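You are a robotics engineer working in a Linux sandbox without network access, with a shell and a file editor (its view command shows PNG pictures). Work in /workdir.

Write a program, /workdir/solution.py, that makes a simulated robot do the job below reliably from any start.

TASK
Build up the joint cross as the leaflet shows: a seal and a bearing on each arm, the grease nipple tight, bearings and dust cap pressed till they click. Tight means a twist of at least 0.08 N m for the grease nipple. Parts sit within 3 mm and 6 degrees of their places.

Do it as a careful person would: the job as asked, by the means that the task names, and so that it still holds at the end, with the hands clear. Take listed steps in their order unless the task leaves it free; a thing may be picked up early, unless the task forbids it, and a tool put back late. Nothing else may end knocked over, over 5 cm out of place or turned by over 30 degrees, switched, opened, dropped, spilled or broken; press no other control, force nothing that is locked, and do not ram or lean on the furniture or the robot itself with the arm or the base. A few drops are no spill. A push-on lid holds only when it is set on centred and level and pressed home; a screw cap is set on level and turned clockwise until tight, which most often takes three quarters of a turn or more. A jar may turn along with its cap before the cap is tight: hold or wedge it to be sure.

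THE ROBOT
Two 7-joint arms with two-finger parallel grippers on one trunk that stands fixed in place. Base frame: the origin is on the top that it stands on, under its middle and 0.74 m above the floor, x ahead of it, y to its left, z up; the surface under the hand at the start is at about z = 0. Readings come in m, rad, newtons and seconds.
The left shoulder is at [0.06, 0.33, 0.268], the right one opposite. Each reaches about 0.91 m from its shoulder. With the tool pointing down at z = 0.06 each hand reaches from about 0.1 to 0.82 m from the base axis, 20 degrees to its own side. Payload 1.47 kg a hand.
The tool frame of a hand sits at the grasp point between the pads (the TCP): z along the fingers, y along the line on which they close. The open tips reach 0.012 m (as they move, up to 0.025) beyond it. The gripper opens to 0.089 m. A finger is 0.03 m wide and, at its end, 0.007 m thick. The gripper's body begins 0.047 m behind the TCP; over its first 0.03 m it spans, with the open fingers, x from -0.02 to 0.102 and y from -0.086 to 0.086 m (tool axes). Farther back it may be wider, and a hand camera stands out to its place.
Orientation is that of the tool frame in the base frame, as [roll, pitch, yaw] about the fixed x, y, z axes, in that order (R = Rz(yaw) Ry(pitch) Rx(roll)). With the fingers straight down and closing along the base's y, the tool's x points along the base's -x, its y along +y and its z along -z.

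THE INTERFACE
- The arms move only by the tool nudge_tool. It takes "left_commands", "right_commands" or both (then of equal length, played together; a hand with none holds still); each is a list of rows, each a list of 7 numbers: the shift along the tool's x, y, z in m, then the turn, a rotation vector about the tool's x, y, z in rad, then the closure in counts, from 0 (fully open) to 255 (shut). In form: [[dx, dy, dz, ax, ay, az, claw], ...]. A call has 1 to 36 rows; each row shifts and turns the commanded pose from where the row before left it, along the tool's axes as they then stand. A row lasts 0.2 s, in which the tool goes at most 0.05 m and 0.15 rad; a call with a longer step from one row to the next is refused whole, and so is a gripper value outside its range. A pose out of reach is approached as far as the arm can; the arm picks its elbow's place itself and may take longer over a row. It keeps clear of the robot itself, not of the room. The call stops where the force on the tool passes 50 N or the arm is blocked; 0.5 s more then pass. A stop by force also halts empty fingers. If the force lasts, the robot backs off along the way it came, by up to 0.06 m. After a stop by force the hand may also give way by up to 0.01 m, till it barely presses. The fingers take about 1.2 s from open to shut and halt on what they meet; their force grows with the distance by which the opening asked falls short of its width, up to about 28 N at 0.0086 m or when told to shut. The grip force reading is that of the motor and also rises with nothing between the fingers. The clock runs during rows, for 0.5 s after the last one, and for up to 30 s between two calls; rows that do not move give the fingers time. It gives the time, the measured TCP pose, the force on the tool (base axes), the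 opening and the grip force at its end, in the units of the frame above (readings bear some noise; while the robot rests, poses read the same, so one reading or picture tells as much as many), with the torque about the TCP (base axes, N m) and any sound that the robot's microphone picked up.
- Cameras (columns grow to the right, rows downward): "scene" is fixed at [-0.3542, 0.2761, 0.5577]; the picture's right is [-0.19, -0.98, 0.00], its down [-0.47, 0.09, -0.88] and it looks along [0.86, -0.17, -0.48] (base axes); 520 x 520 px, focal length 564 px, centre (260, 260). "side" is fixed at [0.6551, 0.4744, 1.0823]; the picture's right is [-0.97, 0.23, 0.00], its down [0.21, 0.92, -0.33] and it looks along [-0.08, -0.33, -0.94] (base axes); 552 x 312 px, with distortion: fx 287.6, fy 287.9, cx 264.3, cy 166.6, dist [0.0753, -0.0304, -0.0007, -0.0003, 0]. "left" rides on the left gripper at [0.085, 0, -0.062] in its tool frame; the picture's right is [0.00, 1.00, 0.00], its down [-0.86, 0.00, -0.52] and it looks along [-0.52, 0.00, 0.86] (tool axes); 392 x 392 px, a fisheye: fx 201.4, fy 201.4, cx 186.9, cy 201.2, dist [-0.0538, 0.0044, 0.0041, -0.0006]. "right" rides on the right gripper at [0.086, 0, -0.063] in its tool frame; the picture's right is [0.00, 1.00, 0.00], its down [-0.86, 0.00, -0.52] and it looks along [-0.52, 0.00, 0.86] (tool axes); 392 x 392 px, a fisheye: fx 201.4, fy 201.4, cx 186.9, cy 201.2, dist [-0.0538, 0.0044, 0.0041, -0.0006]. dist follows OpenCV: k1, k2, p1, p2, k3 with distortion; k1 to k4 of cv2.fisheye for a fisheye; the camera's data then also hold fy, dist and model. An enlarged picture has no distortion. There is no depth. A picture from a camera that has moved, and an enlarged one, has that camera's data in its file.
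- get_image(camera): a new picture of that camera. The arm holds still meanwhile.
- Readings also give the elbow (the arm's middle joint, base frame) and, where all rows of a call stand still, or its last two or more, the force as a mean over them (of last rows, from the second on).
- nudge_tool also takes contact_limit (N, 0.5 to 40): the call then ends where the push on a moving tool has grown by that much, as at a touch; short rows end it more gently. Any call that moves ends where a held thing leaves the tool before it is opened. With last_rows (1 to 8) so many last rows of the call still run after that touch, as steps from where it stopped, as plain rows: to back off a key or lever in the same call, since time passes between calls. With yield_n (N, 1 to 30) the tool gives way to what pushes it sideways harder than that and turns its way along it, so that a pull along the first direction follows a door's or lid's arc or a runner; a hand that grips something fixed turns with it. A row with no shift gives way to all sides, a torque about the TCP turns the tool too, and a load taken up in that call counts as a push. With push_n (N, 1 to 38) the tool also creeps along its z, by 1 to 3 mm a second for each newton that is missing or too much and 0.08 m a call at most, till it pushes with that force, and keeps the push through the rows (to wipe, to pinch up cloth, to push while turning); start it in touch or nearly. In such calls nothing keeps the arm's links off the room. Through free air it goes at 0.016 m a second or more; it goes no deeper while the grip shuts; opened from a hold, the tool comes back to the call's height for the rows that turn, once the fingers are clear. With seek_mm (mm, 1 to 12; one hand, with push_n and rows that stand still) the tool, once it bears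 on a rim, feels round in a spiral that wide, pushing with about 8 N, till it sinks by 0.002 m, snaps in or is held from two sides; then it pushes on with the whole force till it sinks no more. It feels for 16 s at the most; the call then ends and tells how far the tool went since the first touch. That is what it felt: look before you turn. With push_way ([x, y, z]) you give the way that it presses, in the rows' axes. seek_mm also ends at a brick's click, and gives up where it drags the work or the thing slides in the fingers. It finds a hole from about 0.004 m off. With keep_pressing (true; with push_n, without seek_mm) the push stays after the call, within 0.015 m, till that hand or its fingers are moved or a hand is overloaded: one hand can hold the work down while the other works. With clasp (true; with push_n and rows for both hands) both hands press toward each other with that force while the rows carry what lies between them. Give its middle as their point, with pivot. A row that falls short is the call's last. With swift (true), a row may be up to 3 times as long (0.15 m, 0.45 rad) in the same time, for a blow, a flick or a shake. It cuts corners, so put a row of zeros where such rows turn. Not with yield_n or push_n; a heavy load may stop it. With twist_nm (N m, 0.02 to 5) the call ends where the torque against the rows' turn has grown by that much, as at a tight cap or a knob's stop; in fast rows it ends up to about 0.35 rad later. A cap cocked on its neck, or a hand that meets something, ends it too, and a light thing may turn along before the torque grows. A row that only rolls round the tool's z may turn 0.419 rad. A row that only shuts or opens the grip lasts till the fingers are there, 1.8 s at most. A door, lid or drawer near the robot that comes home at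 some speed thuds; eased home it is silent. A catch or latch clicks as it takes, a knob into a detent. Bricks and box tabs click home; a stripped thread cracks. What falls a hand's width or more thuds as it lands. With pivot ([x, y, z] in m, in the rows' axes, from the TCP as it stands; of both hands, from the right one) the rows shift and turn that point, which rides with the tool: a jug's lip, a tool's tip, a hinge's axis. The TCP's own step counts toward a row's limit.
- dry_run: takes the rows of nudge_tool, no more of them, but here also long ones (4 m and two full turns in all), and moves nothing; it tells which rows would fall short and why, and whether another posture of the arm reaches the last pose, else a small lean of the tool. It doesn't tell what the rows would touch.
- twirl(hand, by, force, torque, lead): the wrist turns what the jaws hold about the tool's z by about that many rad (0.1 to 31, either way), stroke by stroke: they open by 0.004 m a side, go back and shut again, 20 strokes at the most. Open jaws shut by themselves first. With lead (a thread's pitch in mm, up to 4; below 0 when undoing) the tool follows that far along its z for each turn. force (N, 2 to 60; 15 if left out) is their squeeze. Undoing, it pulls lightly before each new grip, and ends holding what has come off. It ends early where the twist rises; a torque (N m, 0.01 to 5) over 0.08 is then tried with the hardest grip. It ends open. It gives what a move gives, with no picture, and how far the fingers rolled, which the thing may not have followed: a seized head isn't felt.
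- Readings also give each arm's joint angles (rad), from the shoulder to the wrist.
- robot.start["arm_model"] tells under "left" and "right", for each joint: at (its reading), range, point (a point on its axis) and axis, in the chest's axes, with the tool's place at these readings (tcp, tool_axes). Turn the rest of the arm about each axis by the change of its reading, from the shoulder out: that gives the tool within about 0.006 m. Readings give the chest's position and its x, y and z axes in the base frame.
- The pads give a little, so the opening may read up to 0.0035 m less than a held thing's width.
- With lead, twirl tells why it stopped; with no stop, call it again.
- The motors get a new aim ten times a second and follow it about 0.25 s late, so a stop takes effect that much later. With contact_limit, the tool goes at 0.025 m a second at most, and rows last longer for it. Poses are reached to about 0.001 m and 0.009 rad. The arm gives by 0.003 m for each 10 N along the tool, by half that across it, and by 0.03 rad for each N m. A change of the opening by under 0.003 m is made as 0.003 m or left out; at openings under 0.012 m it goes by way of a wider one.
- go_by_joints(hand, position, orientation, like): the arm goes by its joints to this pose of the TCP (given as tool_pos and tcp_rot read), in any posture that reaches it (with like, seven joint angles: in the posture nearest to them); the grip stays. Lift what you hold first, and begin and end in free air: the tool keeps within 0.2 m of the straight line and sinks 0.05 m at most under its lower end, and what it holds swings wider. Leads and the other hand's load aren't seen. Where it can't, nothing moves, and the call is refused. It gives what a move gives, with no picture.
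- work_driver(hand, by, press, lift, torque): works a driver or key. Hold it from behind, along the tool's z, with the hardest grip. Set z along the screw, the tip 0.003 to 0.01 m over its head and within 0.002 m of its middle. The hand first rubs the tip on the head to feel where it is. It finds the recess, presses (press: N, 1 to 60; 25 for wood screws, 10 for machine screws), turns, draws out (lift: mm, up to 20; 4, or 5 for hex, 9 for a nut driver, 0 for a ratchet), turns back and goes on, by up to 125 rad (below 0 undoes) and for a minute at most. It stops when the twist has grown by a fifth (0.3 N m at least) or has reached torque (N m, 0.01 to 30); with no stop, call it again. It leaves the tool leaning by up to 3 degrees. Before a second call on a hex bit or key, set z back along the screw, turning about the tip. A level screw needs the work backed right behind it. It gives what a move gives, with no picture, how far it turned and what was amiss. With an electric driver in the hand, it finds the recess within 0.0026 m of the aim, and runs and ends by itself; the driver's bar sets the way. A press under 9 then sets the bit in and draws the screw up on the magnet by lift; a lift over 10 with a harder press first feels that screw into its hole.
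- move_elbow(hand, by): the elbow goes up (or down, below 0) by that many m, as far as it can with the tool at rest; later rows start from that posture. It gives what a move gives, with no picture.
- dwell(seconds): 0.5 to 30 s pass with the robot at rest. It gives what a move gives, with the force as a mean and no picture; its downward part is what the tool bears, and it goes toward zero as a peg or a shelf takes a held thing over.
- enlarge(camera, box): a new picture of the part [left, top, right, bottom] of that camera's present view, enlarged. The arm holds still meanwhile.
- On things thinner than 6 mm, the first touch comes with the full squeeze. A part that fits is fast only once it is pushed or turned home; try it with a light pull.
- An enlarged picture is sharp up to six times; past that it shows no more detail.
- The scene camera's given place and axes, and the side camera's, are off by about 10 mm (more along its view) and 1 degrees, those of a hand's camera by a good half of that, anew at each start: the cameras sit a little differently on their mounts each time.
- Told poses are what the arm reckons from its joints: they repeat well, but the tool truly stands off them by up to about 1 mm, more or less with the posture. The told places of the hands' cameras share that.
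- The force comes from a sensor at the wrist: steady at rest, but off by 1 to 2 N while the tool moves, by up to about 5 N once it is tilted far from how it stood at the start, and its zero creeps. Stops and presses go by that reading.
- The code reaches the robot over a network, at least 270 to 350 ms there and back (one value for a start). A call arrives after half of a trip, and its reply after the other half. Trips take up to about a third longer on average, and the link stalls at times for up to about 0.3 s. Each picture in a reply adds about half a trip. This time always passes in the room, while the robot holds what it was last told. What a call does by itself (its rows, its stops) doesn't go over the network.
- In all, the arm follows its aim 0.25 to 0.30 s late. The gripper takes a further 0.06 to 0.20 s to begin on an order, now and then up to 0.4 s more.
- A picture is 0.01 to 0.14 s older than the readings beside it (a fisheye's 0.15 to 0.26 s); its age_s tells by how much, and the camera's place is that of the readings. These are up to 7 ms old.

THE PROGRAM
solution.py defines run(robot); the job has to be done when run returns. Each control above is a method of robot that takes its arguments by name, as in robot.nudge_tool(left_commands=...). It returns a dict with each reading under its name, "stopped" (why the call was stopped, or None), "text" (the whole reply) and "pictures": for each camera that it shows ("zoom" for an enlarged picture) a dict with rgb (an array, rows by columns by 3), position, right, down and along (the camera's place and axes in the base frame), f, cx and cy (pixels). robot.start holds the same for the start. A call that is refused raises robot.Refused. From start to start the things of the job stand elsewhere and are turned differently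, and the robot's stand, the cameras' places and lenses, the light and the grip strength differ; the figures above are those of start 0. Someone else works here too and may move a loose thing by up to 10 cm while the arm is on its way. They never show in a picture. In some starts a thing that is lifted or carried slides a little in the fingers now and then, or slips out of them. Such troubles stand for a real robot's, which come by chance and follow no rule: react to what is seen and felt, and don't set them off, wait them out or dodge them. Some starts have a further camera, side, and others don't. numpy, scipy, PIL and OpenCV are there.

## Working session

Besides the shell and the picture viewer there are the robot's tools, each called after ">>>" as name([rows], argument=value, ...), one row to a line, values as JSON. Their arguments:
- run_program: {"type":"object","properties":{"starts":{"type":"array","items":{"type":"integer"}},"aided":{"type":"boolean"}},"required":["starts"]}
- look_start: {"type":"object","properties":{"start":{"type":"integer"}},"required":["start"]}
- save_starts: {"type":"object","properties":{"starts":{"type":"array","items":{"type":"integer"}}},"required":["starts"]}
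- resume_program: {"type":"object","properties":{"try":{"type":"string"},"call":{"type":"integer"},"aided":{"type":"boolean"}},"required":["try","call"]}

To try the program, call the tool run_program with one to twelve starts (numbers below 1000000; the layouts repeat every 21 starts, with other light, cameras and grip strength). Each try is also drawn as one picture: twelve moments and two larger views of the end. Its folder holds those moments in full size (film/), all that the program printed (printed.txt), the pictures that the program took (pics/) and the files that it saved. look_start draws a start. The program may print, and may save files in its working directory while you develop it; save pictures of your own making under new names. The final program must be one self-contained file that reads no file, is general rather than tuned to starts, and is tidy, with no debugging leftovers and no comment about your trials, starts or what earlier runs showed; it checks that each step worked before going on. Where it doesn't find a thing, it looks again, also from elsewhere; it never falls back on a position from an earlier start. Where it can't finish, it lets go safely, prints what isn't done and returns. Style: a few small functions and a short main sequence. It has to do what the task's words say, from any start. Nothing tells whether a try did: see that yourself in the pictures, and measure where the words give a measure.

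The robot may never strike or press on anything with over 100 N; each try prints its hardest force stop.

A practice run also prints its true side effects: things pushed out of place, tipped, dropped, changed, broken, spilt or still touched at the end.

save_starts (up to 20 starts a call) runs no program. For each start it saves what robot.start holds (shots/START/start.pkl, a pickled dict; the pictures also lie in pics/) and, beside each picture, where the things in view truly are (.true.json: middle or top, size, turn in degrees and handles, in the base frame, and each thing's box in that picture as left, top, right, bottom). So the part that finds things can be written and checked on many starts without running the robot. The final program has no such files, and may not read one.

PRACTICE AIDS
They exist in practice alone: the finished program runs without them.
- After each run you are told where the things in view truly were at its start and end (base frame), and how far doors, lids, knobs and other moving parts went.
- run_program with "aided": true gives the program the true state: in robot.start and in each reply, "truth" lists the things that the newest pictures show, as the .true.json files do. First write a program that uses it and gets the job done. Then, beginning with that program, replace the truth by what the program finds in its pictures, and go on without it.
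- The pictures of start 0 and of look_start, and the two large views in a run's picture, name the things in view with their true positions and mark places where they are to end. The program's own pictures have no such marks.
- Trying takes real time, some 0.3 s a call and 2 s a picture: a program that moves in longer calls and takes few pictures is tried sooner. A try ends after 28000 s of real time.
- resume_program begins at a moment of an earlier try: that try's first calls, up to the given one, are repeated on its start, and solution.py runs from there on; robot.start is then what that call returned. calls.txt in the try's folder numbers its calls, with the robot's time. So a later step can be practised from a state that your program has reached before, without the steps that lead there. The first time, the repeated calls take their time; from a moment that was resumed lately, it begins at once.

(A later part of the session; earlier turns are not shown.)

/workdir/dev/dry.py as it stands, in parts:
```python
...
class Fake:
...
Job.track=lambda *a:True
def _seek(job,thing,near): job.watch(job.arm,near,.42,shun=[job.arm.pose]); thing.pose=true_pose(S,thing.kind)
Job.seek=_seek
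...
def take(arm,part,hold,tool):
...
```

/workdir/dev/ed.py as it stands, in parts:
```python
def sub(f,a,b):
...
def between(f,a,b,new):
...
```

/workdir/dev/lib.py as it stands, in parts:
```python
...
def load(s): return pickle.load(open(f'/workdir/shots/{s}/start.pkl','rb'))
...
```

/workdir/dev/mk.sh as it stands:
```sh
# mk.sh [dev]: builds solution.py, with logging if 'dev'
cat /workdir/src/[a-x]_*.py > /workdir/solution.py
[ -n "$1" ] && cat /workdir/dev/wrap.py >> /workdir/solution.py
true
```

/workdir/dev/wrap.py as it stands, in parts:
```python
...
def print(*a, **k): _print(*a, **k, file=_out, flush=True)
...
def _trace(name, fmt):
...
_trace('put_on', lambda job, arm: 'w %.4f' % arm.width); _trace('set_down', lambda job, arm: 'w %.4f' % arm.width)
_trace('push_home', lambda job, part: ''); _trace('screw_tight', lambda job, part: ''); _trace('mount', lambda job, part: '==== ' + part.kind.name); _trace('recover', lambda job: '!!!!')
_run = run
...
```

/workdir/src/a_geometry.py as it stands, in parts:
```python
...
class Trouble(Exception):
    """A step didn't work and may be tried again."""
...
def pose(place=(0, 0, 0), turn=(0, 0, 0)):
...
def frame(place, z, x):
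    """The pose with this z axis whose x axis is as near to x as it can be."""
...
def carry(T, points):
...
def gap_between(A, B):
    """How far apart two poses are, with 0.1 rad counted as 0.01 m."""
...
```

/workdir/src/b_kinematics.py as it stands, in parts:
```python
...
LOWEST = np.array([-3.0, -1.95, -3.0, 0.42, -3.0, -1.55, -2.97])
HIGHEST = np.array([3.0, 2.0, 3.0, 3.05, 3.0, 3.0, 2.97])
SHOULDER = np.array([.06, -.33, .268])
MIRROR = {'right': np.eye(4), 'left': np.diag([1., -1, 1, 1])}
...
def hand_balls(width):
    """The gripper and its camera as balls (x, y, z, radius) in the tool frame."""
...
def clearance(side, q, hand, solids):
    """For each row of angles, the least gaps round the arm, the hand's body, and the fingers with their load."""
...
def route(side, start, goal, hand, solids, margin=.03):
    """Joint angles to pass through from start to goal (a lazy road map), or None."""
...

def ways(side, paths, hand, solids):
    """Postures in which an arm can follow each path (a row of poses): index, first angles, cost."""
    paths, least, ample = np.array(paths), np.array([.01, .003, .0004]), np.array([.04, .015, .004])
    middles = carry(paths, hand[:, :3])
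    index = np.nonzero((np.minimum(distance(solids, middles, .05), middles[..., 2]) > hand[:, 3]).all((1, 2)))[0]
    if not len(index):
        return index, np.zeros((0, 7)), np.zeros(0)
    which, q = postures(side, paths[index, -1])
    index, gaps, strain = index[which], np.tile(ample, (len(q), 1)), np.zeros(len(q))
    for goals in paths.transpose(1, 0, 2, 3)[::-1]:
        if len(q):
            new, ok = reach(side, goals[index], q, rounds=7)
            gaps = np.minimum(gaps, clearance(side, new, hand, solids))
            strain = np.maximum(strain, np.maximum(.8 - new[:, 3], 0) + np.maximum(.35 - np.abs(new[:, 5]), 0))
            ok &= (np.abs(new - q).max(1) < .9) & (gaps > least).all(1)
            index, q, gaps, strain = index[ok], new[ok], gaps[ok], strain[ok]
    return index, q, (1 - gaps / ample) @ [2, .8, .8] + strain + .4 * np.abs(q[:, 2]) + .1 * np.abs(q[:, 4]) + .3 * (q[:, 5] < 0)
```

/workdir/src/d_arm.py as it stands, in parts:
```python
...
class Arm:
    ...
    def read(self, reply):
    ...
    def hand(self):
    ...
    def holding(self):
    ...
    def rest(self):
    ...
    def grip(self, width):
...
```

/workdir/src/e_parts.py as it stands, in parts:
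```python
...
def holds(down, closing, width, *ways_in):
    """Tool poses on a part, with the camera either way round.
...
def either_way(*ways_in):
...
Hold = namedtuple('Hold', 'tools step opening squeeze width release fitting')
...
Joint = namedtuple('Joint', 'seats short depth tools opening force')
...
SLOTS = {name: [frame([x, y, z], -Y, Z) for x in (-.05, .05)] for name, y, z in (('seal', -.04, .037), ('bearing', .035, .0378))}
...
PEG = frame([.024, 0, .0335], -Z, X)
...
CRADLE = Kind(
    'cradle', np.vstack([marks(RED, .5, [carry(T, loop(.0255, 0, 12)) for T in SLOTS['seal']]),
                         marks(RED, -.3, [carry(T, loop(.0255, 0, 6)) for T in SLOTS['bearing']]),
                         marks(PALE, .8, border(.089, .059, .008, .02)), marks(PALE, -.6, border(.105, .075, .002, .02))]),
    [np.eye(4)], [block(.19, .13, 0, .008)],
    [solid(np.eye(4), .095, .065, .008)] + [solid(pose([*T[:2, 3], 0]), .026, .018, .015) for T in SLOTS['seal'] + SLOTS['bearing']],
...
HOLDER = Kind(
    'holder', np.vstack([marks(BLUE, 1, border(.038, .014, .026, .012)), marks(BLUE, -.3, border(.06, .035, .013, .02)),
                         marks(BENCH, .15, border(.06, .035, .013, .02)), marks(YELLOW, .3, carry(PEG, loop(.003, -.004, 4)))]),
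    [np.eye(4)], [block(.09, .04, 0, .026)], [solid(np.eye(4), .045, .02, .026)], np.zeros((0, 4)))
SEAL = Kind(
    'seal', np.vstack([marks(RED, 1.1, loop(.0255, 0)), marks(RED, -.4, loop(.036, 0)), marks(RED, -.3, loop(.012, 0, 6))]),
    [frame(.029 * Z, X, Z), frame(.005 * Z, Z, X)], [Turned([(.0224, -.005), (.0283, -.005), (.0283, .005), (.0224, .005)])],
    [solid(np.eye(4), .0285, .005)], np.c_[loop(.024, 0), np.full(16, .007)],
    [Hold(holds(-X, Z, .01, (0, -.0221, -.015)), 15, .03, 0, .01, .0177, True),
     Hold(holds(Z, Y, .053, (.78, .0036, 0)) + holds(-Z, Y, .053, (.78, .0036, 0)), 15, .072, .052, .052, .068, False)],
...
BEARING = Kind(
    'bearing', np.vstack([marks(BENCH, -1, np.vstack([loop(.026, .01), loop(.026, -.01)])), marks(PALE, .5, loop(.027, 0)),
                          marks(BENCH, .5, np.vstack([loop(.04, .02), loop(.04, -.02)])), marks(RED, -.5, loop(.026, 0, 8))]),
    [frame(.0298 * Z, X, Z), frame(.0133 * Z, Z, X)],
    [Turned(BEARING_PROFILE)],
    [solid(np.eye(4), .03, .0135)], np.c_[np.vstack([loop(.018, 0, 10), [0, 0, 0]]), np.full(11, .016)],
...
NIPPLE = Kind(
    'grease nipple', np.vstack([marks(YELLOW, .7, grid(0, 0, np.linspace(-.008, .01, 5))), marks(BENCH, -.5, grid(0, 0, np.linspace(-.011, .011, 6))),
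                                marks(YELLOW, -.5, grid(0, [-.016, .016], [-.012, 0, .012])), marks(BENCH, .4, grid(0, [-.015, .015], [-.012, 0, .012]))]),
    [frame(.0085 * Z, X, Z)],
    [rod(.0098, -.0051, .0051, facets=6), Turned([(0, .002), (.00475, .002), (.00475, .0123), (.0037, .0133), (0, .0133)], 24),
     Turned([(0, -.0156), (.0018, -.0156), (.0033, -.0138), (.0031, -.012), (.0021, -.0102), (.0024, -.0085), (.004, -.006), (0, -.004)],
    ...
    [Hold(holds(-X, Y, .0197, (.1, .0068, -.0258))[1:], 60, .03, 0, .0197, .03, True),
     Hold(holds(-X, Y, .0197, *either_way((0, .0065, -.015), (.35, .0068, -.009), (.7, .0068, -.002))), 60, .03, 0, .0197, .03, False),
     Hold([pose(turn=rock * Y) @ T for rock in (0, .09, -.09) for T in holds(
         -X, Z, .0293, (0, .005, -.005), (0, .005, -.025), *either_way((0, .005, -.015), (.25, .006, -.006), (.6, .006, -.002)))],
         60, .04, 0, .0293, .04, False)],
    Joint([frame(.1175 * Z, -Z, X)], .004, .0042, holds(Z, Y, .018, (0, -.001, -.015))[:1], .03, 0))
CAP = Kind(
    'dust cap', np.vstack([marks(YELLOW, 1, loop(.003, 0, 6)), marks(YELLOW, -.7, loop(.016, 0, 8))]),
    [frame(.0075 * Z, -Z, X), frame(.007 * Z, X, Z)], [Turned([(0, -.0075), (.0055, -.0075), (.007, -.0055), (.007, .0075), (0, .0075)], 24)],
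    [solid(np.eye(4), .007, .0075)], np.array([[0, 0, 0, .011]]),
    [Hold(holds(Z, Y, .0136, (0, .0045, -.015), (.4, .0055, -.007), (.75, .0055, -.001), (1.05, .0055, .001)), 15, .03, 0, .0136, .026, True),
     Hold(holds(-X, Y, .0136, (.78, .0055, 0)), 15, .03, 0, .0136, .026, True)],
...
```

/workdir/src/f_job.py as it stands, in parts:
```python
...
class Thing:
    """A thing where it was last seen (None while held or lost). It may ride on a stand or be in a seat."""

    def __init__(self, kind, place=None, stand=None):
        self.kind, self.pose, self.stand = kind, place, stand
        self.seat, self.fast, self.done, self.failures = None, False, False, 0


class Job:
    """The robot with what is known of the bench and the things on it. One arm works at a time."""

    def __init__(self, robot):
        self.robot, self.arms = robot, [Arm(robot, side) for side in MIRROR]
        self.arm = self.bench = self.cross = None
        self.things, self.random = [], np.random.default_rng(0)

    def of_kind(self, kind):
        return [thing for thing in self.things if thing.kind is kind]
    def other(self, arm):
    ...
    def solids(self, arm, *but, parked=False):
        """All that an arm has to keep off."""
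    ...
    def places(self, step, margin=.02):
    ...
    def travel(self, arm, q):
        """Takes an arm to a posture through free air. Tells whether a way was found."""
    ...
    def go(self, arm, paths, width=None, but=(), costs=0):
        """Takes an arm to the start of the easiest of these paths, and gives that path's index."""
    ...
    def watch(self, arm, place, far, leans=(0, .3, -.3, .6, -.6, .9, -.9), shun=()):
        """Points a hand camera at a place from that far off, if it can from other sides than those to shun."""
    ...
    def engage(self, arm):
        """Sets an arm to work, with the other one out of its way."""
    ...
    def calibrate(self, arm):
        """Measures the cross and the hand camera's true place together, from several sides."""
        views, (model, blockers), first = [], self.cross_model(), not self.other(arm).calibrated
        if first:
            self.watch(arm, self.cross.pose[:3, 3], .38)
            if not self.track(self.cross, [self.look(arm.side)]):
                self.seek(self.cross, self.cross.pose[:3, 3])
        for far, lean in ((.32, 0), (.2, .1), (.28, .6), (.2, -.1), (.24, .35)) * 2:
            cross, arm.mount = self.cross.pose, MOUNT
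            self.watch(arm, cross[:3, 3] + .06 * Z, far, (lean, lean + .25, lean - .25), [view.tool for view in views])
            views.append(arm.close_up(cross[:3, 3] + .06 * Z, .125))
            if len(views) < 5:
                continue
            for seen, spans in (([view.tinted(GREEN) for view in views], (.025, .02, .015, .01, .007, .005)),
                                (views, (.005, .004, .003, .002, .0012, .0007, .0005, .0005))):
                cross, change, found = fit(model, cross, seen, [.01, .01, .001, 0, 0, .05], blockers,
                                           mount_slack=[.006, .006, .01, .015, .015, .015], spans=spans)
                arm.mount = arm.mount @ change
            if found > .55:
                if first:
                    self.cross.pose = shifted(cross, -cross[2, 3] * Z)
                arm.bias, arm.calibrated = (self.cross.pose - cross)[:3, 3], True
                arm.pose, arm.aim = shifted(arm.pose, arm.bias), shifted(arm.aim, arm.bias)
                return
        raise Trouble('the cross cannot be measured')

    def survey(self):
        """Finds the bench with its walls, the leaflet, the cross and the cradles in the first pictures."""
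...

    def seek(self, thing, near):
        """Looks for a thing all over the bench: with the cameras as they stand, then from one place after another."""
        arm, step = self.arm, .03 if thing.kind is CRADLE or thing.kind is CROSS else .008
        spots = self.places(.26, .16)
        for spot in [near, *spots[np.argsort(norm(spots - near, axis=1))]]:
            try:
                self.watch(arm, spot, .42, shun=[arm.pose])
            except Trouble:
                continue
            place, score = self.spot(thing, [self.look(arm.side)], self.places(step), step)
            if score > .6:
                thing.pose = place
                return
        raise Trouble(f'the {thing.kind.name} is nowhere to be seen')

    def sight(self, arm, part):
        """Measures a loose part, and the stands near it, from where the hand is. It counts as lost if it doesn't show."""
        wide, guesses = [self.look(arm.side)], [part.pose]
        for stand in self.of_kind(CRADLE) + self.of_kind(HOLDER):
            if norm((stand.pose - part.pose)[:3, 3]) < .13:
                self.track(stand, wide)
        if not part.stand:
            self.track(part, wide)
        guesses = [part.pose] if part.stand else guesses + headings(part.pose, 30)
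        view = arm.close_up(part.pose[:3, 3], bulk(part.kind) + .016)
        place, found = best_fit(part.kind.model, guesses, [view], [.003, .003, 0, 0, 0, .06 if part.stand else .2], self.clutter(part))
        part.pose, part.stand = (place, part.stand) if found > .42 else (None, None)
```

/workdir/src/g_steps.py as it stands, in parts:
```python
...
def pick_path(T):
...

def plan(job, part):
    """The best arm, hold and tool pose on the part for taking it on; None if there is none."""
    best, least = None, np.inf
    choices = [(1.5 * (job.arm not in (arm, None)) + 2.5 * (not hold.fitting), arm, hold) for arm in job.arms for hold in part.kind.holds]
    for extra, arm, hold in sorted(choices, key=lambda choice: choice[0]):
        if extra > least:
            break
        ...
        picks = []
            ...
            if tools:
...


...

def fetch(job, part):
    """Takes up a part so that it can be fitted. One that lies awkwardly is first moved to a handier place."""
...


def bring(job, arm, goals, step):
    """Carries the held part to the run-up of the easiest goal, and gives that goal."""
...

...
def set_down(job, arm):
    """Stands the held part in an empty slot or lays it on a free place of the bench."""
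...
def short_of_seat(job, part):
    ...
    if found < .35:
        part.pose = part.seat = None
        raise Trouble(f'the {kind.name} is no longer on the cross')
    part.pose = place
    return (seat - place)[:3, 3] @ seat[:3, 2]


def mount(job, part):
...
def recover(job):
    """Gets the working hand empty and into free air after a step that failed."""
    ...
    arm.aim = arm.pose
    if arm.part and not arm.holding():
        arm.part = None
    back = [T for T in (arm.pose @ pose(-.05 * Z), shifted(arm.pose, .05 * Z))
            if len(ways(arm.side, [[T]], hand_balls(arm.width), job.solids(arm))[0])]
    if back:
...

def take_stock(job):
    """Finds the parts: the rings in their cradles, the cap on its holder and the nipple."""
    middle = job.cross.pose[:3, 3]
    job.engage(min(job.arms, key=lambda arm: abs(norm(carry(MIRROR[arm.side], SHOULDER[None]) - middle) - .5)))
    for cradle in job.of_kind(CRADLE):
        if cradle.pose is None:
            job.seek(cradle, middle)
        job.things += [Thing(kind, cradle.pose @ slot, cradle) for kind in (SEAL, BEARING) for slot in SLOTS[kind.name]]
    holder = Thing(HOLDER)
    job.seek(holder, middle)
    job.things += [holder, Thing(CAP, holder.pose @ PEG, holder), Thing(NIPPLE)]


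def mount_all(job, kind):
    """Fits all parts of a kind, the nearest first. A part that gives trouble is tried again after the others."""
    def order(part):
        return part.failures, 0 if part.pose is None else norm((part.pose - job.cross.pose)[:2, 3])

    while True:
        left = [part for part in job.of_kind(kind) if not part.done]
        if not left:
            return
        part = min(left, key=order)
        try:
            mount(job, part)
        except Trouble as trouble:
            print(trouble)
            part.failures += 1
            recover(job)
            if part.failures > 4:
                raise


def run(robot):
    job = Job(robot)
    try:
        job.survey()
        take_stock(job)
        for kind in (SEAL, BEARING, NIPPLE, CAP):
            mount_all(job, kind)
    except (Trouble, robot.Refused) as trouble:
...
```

View /workdir/dev/t.png

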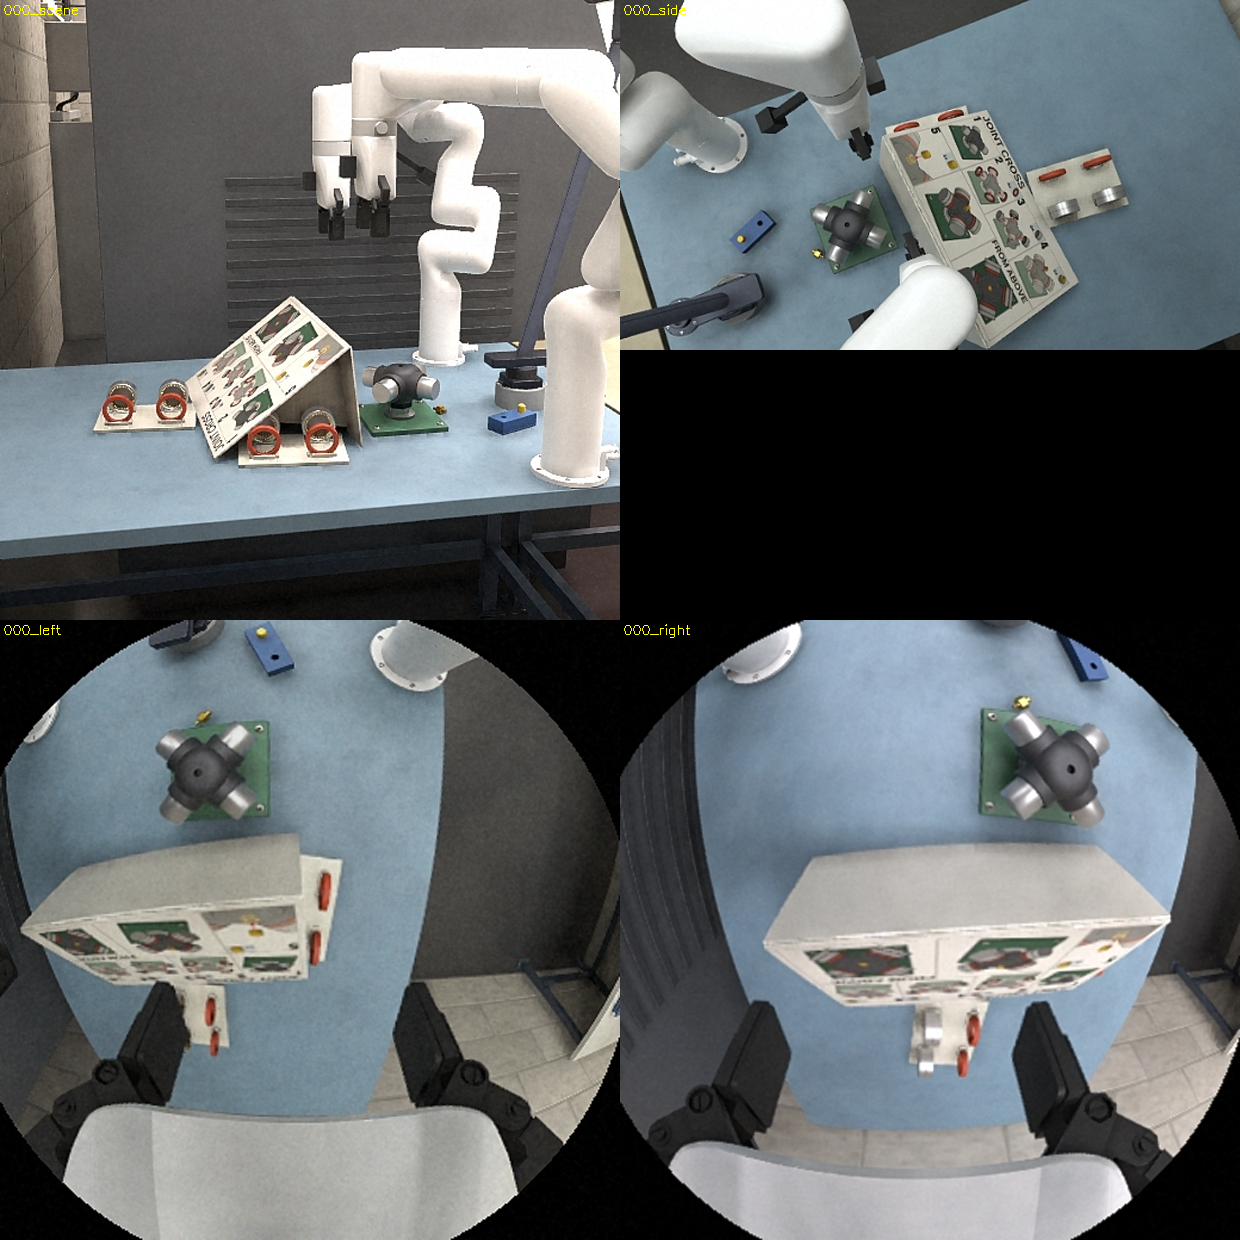

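```bash
cd /workdir; export OMP_NUM_THREADS=1; python3 - <<'E'
exec(open('/workdir/dev/ed.py').read())
between('P','''     Hold(holds(-X, Y, .0197, *either_way((0, .0065''','''    Joint([frame(.1175''','''     Hold(holds(-X, Y, .0197, *either_way(*[(lean, .0066, .018 * lean - .015) for lean in (0, .2, .4, .6, .8)])), 60, .03, 0, .0197, .03, False),
     Hold([pose(turn=rock * Y) @ T for rock in (0, .09, -.09) for T in holds(-X, Z, .0293, (0, .005, -.005), (0, .005, -.025), *either_way(
         (.1, .0055, -.005), (.1, .0055, -.015), (.1, .0075, -.025), *[(lean, .006, .018 * lean - .014) for lean in (0, .25, .4, .55, .7)]))],
         360, .04, 0, .0293, .04, False)],
''')
sub('P','''for lean in (0, .2, .4, .6, .8)])), 60,''','''for lean in (0, .2, .4, .6, .8)])), 60,''')
sub('P','''         360, .04, 0, .0293''','''         60, .04, 0, .0293''')
sub('J','''        self.kind, self.pose, self.stand = kind, place, stand
''','''        self.kind, self.pose, self.stand, self.last = kind, place, stand, None
''')
sub('J','''It may ride on a stand or be in a seat."""''','''It may ride on a stand or be in a seat.

    `last` is the place where it was lost.
    """''')
sub('J','''
class Job:''','''    def lose(self, place):
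        self.pose, self.stand, self.seat, self.fast, self.last = None, None, None, False, place[:3, 3] * [1, 1, 0]


class Job:''')
sub('J','''        part.pose, part.stand = (place, part.stand) if found > .42 else (None, None)
''','''        part.pose = place
        if found < .42:
            part.lose(place)
''')
sub('J','''    def seek(self, thing, near):''','''    def seek(self, thing):''')
sub('J','''        spots = self.places(.26, .16)
''','''        spots, near = self.places(.26, .16), self.cross.pose[:3, 3] if thing.last is None else thing.last
''')
sub('J','self.seek(self.cross, self.cross.pose[:3, 3])','self.seek(self.cross)')
sub('J','''with the cameras as they stand, then from one place after another."""''','''from one place after another."""''')
sub('G','def plan(job, part):','def plan(job, part, holds):')
sub('G','for arm in job.arms for hold in part.kind.holds]','for arm in job.arms for hold in holds]')
between('G','def fetch(job, part):','def bring(','''def pick_up(job, part, holds):
    """Goes to a part, measures it and takes it up in the best of these holds. Gives the arm."""
    for _ in range(6):
        if part.pose is None:
            job.seek(part)
        choice, expected = plan(job, part, holds), part.pose
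        if choice is None:
            job.inspect(part)
            if part.pose is not None and gap_between(expected, part.pose) < .001:
                raise Trouble(f'no hand can get at the {part.kind.name}')
            continue
        arm, hold, tool = choice
        job.engage(arm)
        arm.grip(hold.opening)
        job.go(arm, [pick_path(expected @ tool)], but=[part])
        arm.rest()
        job.sight(arm, part)
        if part.pose is not None and gap_between(expected, part.pose) < .04 and len(
                ways(arm.side, [pick_path(part.pose @ tool)], hand_balls(hold.opening), job.solids(arm, part))[0]):
            take(arm, part, hold, tool)
            return arm
    raise Trouble(f'the {part.kind.name} could not be taken up')


def fetch(job, part):
    """Takes up a part so that it can be fitted. One that lies awkwardly is first moved to a handier place."""
    for _ in range(3):
        arm = pick_up(job, part, part.kind.holds)
        if arm.hold.fitting:
            return arm
        set_down(job, arm)
    raise Trouble(f'the {part.kind.name} cannot be held for fitting')


''')
sub('J','''    def sight(self, arm, part):''','''    def inspect(self, part):
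        """Goes to have a close look at a loose part."""
        try:
            self.watch(self.arm, part.pose[:3, 3], .28)
        except Trouble:
            self.engage(self.other(self.arm))
            self.watch(self.arm, part.pose[:3, 3], .28)
        self.sight(self.arm, part)

    def sight(self, arm, part):''')
sub('G','''        part.pose = part.seat = None
''','''        part.lose(seat)
''')
sub('G','''    if arm.part and not arm.holding():
        arm.part = None
''','''    if arm.part and not arm.holding():
        arm.part.lose(arm.pose)
        arm.part = None
''')
between('G','def take_stock(job):',None,'''def take_stock(job):
    """Finds the parts: the rings in their cradles, the cap on its holder and the nipple."""
    middle = job.cross.pose[:3, 3]
    job.engage(min(job.arms, key=lambda arm: abs(norm(carry(MIRROR[arm.side], SHOULDER[None]) - middle) - .5)))
    for cradle in job.of_kind(CRADLE):
        if cradle.pose is None:
            job.seek(cradle)
        job.things += [Thing(kind, cradle.pose @ slot, cradle) for kind in (SEAL, BEARING) for slot in SLOTS[kind.name]]
    holder = Thing(HOLDER)
    job.seek(holder)
    job.things += [holder, Thing(CAP, holder.pose @ PEG, holder), Thing(NIPPLE)]


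def clear_away(job, nipple):
    """Lays the nipple aside if the bearings would bar the way to it."""
    if nipple.pose is None:
        job.seek(nipple)
    if norm((nipple.pose - job.cross.pose)[:2, 3]) < .145:
        set_down(job, pick_up(job, nipple, NIPPLE.holds[1:]))


def attempt(job, step, part):
    """Tries a step. If it fails, the hand is cleared and the failure is counted against the part."""
    try:
        step(job, part)
        return True
    except Trouble as trouble:
        print(trouble)
        part.failures += 1
        recover(job)
        return False


def mount_all(job, kind):
    """Fits all parts of a kind, the nearest first. A part that gives trouble is tried again after the others."""
    def order(part):
        return part.failures, 0 if part.pose is None else norm((part.pose - job.cross.pose)[:2, 3])

    while left := [part for part in job.of_kind(kind) if not part.done]:
        part = min(left, key=order)
        if part.failures > 6:
            raise Trouble(f'the {kind.name} could not be fitted')
        attempt(job, mount, part)


def run(robot):
    job = Job(robot)
    try:
        job.survey()
        take_stock(job)
        any(attempt(job, clear_away, *job.of_kind(NIPPLE)) for _ in range(3))
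        for kind in (SEAL, BEARING, NIPPLE, CAP):
            mount_all(job, kind)
    except (Trouble, robot.Refused) as trouble:
        print('Stopped:', trouble)
    if job.arm:
        job.travel(job.arm, job.arm.parking)
    for kind in (SEAL, BEARING, NIPPLE, CAP):
        missing = len(kind.joint.seats) - sum(part.done for part in job.of_kind(kind))
        if missing:
            print(f'Not done: {missing} x {kind.name}')
''')
sub('Y','def _seek(job,thing,near): job.watch(job.arm,near,.42','def _seek(job,thing): job.watch(job.arm,job.cross.pose[:3,3],.42')
sub('W',"_trace('recover',","_trace('clear_away', lambda job, part: '===='); _trace('recover',")
E
python3 - <<'E'
s=open('/workdir/src/f_job.py').read()
s=s.replace("False, False, 0\n\n\n    def lose","False, False, 0\n\n    def lose").replace("False, False, 0\n\n\n\n    def lose","False, False, 0\n\n    def lose")
open('/workdir/src/f_job.py','w').write(s)
E
sed -n 1,22p src/f_job.py; (python3 dev/dry.py 0 2 3 4 5 > dev/o1 2>&1 & python3 dev/dry.py 7 8 9 10 13 18 > dev/o2 2>&1; wait); cat dev/o1 dev/o2 | uniq -c | cut -c5-260; sh dev/mk.sh dev
```

```text
# ---------------------------------------------------------------- the room, and finding things in it

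class Thing:
    """A thing where it was last seen (None while held or lost). It may ride on a stand or be in a seat.

    `last` is the place where it was lost.
    """

    def __init__(self, kind, place=None, stand=None):
        self.kind, self.pose, self.stand, self.last = kind, place, stand, None
        self.seat, self.fast, self.done, self.failures = None, False, False, 0

    def lose(self, place):
        self.pose, self.stand, self.seat, self.fast, self.last = None, None, None, False, place[:3, 3] * [1, 1, 0]


class Job:
    """The robot with what is known of the bench and the things on it. One arm works at a time."""

    def __init__(self, robot):
  1 0 t12 calls 182 low 0.043 Ls0/0>0 Ls0/0>0 Ls0/15>0 Ls0/30>0 Lb0/0>0 Lb0/15>0 Lb0/15>15 Lb0/37>22 Lg2/5>5 Lg0/5>84 Ld0/0>0
  1 2 t16 calls 179 low 0.037 Rg2/0>0 Rs0/0>0 Rs0/0>0 Rs0/30>0 Rs0/45 OUT>14 Rb0/0>0 Rb0/0>0 Rb0/14>0 Rb0/30>15 Rg0/5>84 Rd0/0>0
  3 the right arm finds no way
  5 the left arm finds no way
  1 Stopped: the grease nipple could not be fitted
  1 Not done: 1 x grease nipple
  1 Not done: 1 x dust cap
  1 3 t112 calls 197 low 0.043 Rs0/0>0 Rs0/14>0 Rs0/30>0 Ls0/0>0 Lb0/0>0 Lb0/0>0 Lb0/0>14 Lb0/47>47 Lb0/27>27
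  1 4 t21 calls 190 low 0.043 Rs0/0>0 Rs0/0>0 Rs0/15>0 Rs0/30>29 Rb0/0>0 Rb0/0>0 Rb0/0>0 Rb0/15>30 Rg2/31>31 Rg0/5>84 Rd0/22>22
  1 5 t12 calls 188 low 0.043 Ls0/0>0 Ls0/0>0 Ls0/15>0 Ls0/45>0 Lb0/0>0 Lb0/0>0 Lb0/15>0 Lb1/30>0 Lb0/0>0 Lg0/5>84 Ld0/0>0
  1 7 t18 calls 186 low 0.041 Rg2/7>7 Rs0/0>0 Rs0/0>0 Rs0/0>0 Rs0/30>29 Rb0/0>0 Rb0/0>0 Rb0/0>0 Rb0/30>29 Rg0/5>84 Rd0/0>0
  1 8 t19 calls 207 low 0.032 Rg2/5>5 Rs0/0>0 Rs0/0>0 Rs0/0>14 Ls0/15>14 Lb0/0>0 Lb0/0>15 Lb0/15>14 Rb0/0>15 Rg0/5>84 Rd0/22>22
  1 9 t14 calls 201 low 0.038 Lg2/5>5 Ls0/0>0 Ls0/0>0 Ls0/15>0 Ls0/45>0 Lb0/0>0 Lb0/0>0 Lb0/27>27 Lb1/59>0 Lb0/0>0 Lg0/5>84 Ld0/22>22
  1 10 t18 calls 211 low 0.018 Rg1/0>0 Rs0/0>0 Rs0/0>0 Rs0/0>14 Ls0/0>14 Lb0/0>0 Lb0/0>15 Lb0/27>27 Lb0/37>27 Rg0/5>84 Rd0/60>60
  1 13 t12 calls 185 low 0.038 Rg1/11>11 Rs0/0>0 Rs0/0>0 Rs0/0>14 Rs0/0>44 Rb0/0>0 Rb0/0>0 Rb0/0>15 Rb0/22>22 Rg0/5>84 Rd0/22>22
  1 18 t16 calls 202 low 0.043 Ls0/0>0 Ls0/0>0 Ls0/15>0 Ls0/30>0 Lb0/0>0 Lb0/14>0 Lb0/15>14 Lb1/30>0 Lb0/0>0 Lg2/14>14 Lg0/5>84 Ld0/0>0
```

```bash
cd /workdir; export OMP_NUM_THREADS=1; cat > dev/d3.py <<'E'
exec(open('/workdir/dev/dry.py').read().split("if __name__")[0])
S=int(sys.argv[1]); F=Fake(S); job=Job(F); job.survey(); take_stock(job); n=job.of_kind(NIPPLE)[0]; job.seek(n)
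arm,hold,tool=plan(job,n,NIPPLE.holds[1:]); job.engage(arm); arm.grip(hold.opening)
i,q,c=ways(arm.side,[pick_path(n.pose@tool)],hand_balls(hold.opening),job.solids(arm,n)); print(arm.side,q,c,arm.q, (n.pose@tool))
for k in q: print(clearance(arm.side,np.array([k,arm.q]),arm.hand(),job.solids(arm)), route(arm.side,arm.q,k,arm.hand(),job.solids(arm)))
E
python3 dev/d3.py 3
```

```text
right [[ 0.8518  0.1154  0.75    2.3145 -0.1159  0.7459 -0.6375]
 [ 1.2492  0.0898  0.35    2.3155 -0.0455  0.7422 -0.6899]
 [ 1.5976  0.0843  0.      2.3157  0.      0.7415 -0.7237]
 [ 1.946   0.0898 -0.35    2.3155  0.0455  0.7422 -0.7576]
 [ 2.3433  0.1154 -0.75    2.3145  0.1159  0.7459 -0.8099]] [0.6329 0.4658 0.7145 1.3186 2.0199] [1.1395 0.1483 0.     1.6624 0.     1.3308 0.6195] [[-0.682   0.7314  0.      0.0482]
 [ 0.7314  0.682   0.      0.1113]
 [ 0.      0.     -1.      0.0283]
 [ 0.      0.      0.      1.    ]]
[[0.043  0.0333 0.0231]
 [0.043  0.054  0.093 ]] None
[[0.043  0.0333 0.0231]
 [0.043  0.054  0.093 ]] None
[[0.043  0.0333 0.0231]
 [0.043  0.054  0.093 ]] None
[[0.043  0.0333 0.0231]
 [0.043  0.054  0.093 ]] None
[[0.043  0.0333 0.0231]
 [0.043  0.054  0.093 ]] None
```

```bash
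cd /workdir; export OMP_NUM_THREADS=1; cat > dev/rb.py <<'E'
exec(open('/workdir/dev/dry.py').read().split("if __name__")[0])
B=[]; _r=route
def route(*a):
    t=time.time(); r=_r(*a)
    if r is None or len(r)>2: B.append((a,r,time.time()-t))
    return r
for S in map(int,sys.argv[2:]):
    F=Fake(S); run(F)
pickle.dump(B,open(sys.argv[1],'wb')); print(len(B),sum(r is None for _,r,_ in B))
E
python3 dev/rb.py dev/b1.pkl 3 | tail -1 & python3 dev/rb.py dev/b2.pkl 2 4 8 10 12 0 | tail -1; wait
cat > dev/rt.py <<'E'
exec(open('/workdir/dev/lib.py').read())
def route2(side, start, goal, hand, solids, margin=.03):
    """Joint angles to pass through from start to goal (a lazy road map), or None."""
    weight = np.array([1, 1, .8, .8, .4, .4, .2])
    ends = np.array([start, goal])
    tight = clearance(side, ends, hand, solids) - .002

    def free(q):
        wanted = np.minimum(margin, (tight + .03 * cdist(q * weight, ends * weight)[..., None]).min(1))
        return (clearance(side, q, hand, solids) >= wanted).all(1)

    def passable(a, b):
        return free(np.linspace(a, b, int(norm((a - b) * weight) / .025) + 3)).all()

    random, nodes, judged = np.random.default_rng(0), ends, {}
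    for spread in (0, .25, .45, .45, .8):
        if spread:
            along = random.uniform(-.3, 1.3, (400, 1)).clip(0, 1)
            new = start + along * (goal - start) + random.normal(size=(400, 7)) * spread * random.uniform(.1, 1.3, (400, 1))
            new = np.clip(new, LOWEST, HIGHEST)
            nodes = np.vstack([nodes, new[free(new)][:150]])
        cost = cdist(nodes * weight, nodes * weight) ** POW + .05
        for _ in range(100):
            for (i, j), ok in judged.items():
                cost[i, j] = cost[j, i] = cost[i, j] if ok else np.inf
            before = dijkstra(cost, indices=1, return_predecessors=True)[1]
            if before[0] < 0:
                break
            path = [0]
            while path[-1] != 1:
                path.append(before[path[-1]])
            for i, j in set(zip(path, path[1:])) - set(judged):
                judged[i, j] = passable(nodes[i], nodes[j])
            if all(judged[leg] for leg in zip(path, path[1:])):
                stops = [0]
                while stops[-1] != 1:
                    stops.append(next(j for j in path[::-1] if judged.get((stops[-1], j)) or passable(nodes[stops[-1]], nodes[j])))
                return nodes[stops]
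    return None
B=pickle.load(open('/workdir/dev/b1.pkl','rb'))[::3]+pickle.load(open('/workdir/dev/b2.pkl','rb'))
L=lambda r: np.nan if r is None else norm(np.diff(r,axis=0),axis=1).sum()
print('old',sum(r is None for _,r,_ in B),len(B),sum(t for _,_,t in B))
POW=float(sys.argv[1]); t=time.time(); R=[route2(*a) for a,_,_ in B]
print(POW,'fail',sum(r is None for r in R),'t',time.time()-t,'len ratio',np.nanmean([L(r)/L(b[1]) for r,b in zip(R,B)]),'nodes',np.mean([len(r) for r in R if r is not None]),np.mean([len(b[1]) for b in B if b[1] is not None]))
E
python3 dev/rt.py 1.5 & python3 dev/rt.py 2.5; wait
```

```text
74 6
33 24
old 13 85 59.47941255569458
2.5 fail 5 t 26.747102975845337 len ratio 1.0159889810187932 nodes 3.4875 3.0694444444444446
old 13 85 59.47941255569458
1.5 fail 6 t 31.420779705047607 len ratio 1.0087214576887147 nodes 3.5443037974683542 3.0694444444444446
```

```bash
cd /workdir; export OMP_NUM_THREADS=1; python3 - <<'E'
exec(open('/workdir/dev/ed.py').read())
s=open('/workdir/dev/rt.py').read(); new=s[s.index('def route2'):s.index('B=pickle')].replace('route2','route').replace('POW','2')
between('K','def route(','def ways(',new+'\n\n')
sub('G',"choices = [(1.5 * (job.arm not in (arm, None)) + 2.5 * (not hold.fitting), arm, hold) for arm in job.arms for hold in holds]",
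"choices = [(1.5 * (arm is not job.arm) + 2.5 * (not hold.fitting) + part.failures * job.random.uniform(0, 1.5), arm, hold)\n               for arm in job.arms for hold in holds]")
E
(python3 dev/dry.py 3 > dev/o1 2>&1 & python3 dev/dry.py 7 10 > dev/o2 2>&1; wait); cat dev/o1 dev/o2 | uniq -c | cut -c5-260; sh dev/mk.sh dev
```

```text
  3 the right arm finds no way
  1 3 t67 calls 221 low 0.035 Rs0/0>0 Rs0/14>0 Rs0/30>0 Ls0/0>0 Lb0/0>0 Lb0/0>0 Lb0/0>14 Lb0/47>52 Lg2/60>5 Lg0/5>84 Ld0/22>22
  1 7 t11 calls 188 low 0.043 Rg2/7>7 Rs0/0>0 Rs0/0>0 Rs0/0>0 Rs0/30>29 Rb0/0>0 Rb0/0>0 Rb0/0>0 Rb0/30>29 Rg0/5>84 Rd0/0>0
  1 10 t13 calls 222 low 0.018 Rg1/0>0 Rs0/0>0 Rs0/0>0 Rs0/0>14 Ls0/0>14 Lb0/0>0 Lb0/0>15 Lb0/27>27 Lb0/37>27 Rg0/5>84 Rd0/60>60
```

```bash
cd /workdir; export OMP_NUM_THREADS=1; python3 - <<'E'
exec(open('/workdir/dev/ed.py').read())
sub('G',"""choices = [(1.5 * (arm is not job.arm) + 2.5 * (not hold.fitting) + part.failures * job.random.uniform(0, 1.5), arm, hold)
               for arm in job.arms for hold in holds]""",
"""choices = [(1.5 * (arm is not job.arm) + 2.5 * (not hold.fitting) + 3 * part.balked.count(arm)
                + part.failures * job.random.uniform(0, 1), arm, hold) for arm in job.arms for hold in holds]""")
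sub('G',"""        job.go(arm, [pick_path(expected @ tool)], but=[part])
""","""        try:
            job.go(arm, [pick_path(expected @ tool)], but=[part])
        except Trouble:
            part.balked.append(arm)
            raise
""")
sub('J',"self.seat, self.fast, self.done, self.failures = None, False, False, 0","self.seat, self.fast, self.done, self.failures, self.balked = None, False, False, 0, []")
sub('J',"`last` is the place where it was lost.","`last` is the place where it was lost, and `balked` lists the arms that found no way to it.")
E
python3 dev/dry.py 3; sh dev/mk.sh dev
```

```text
the right arm finds no way
3 t33 calls 228 low 0.035 Lg2/31>31 Ls0/14>0 Ls0/0>0 Ls0/0>0 Ls0/0>14 Lb0/0>0 Lb0/0>0 Lb0/0>14 Lb0/47>52 Lg0/5>84 Ld0/22>22
```

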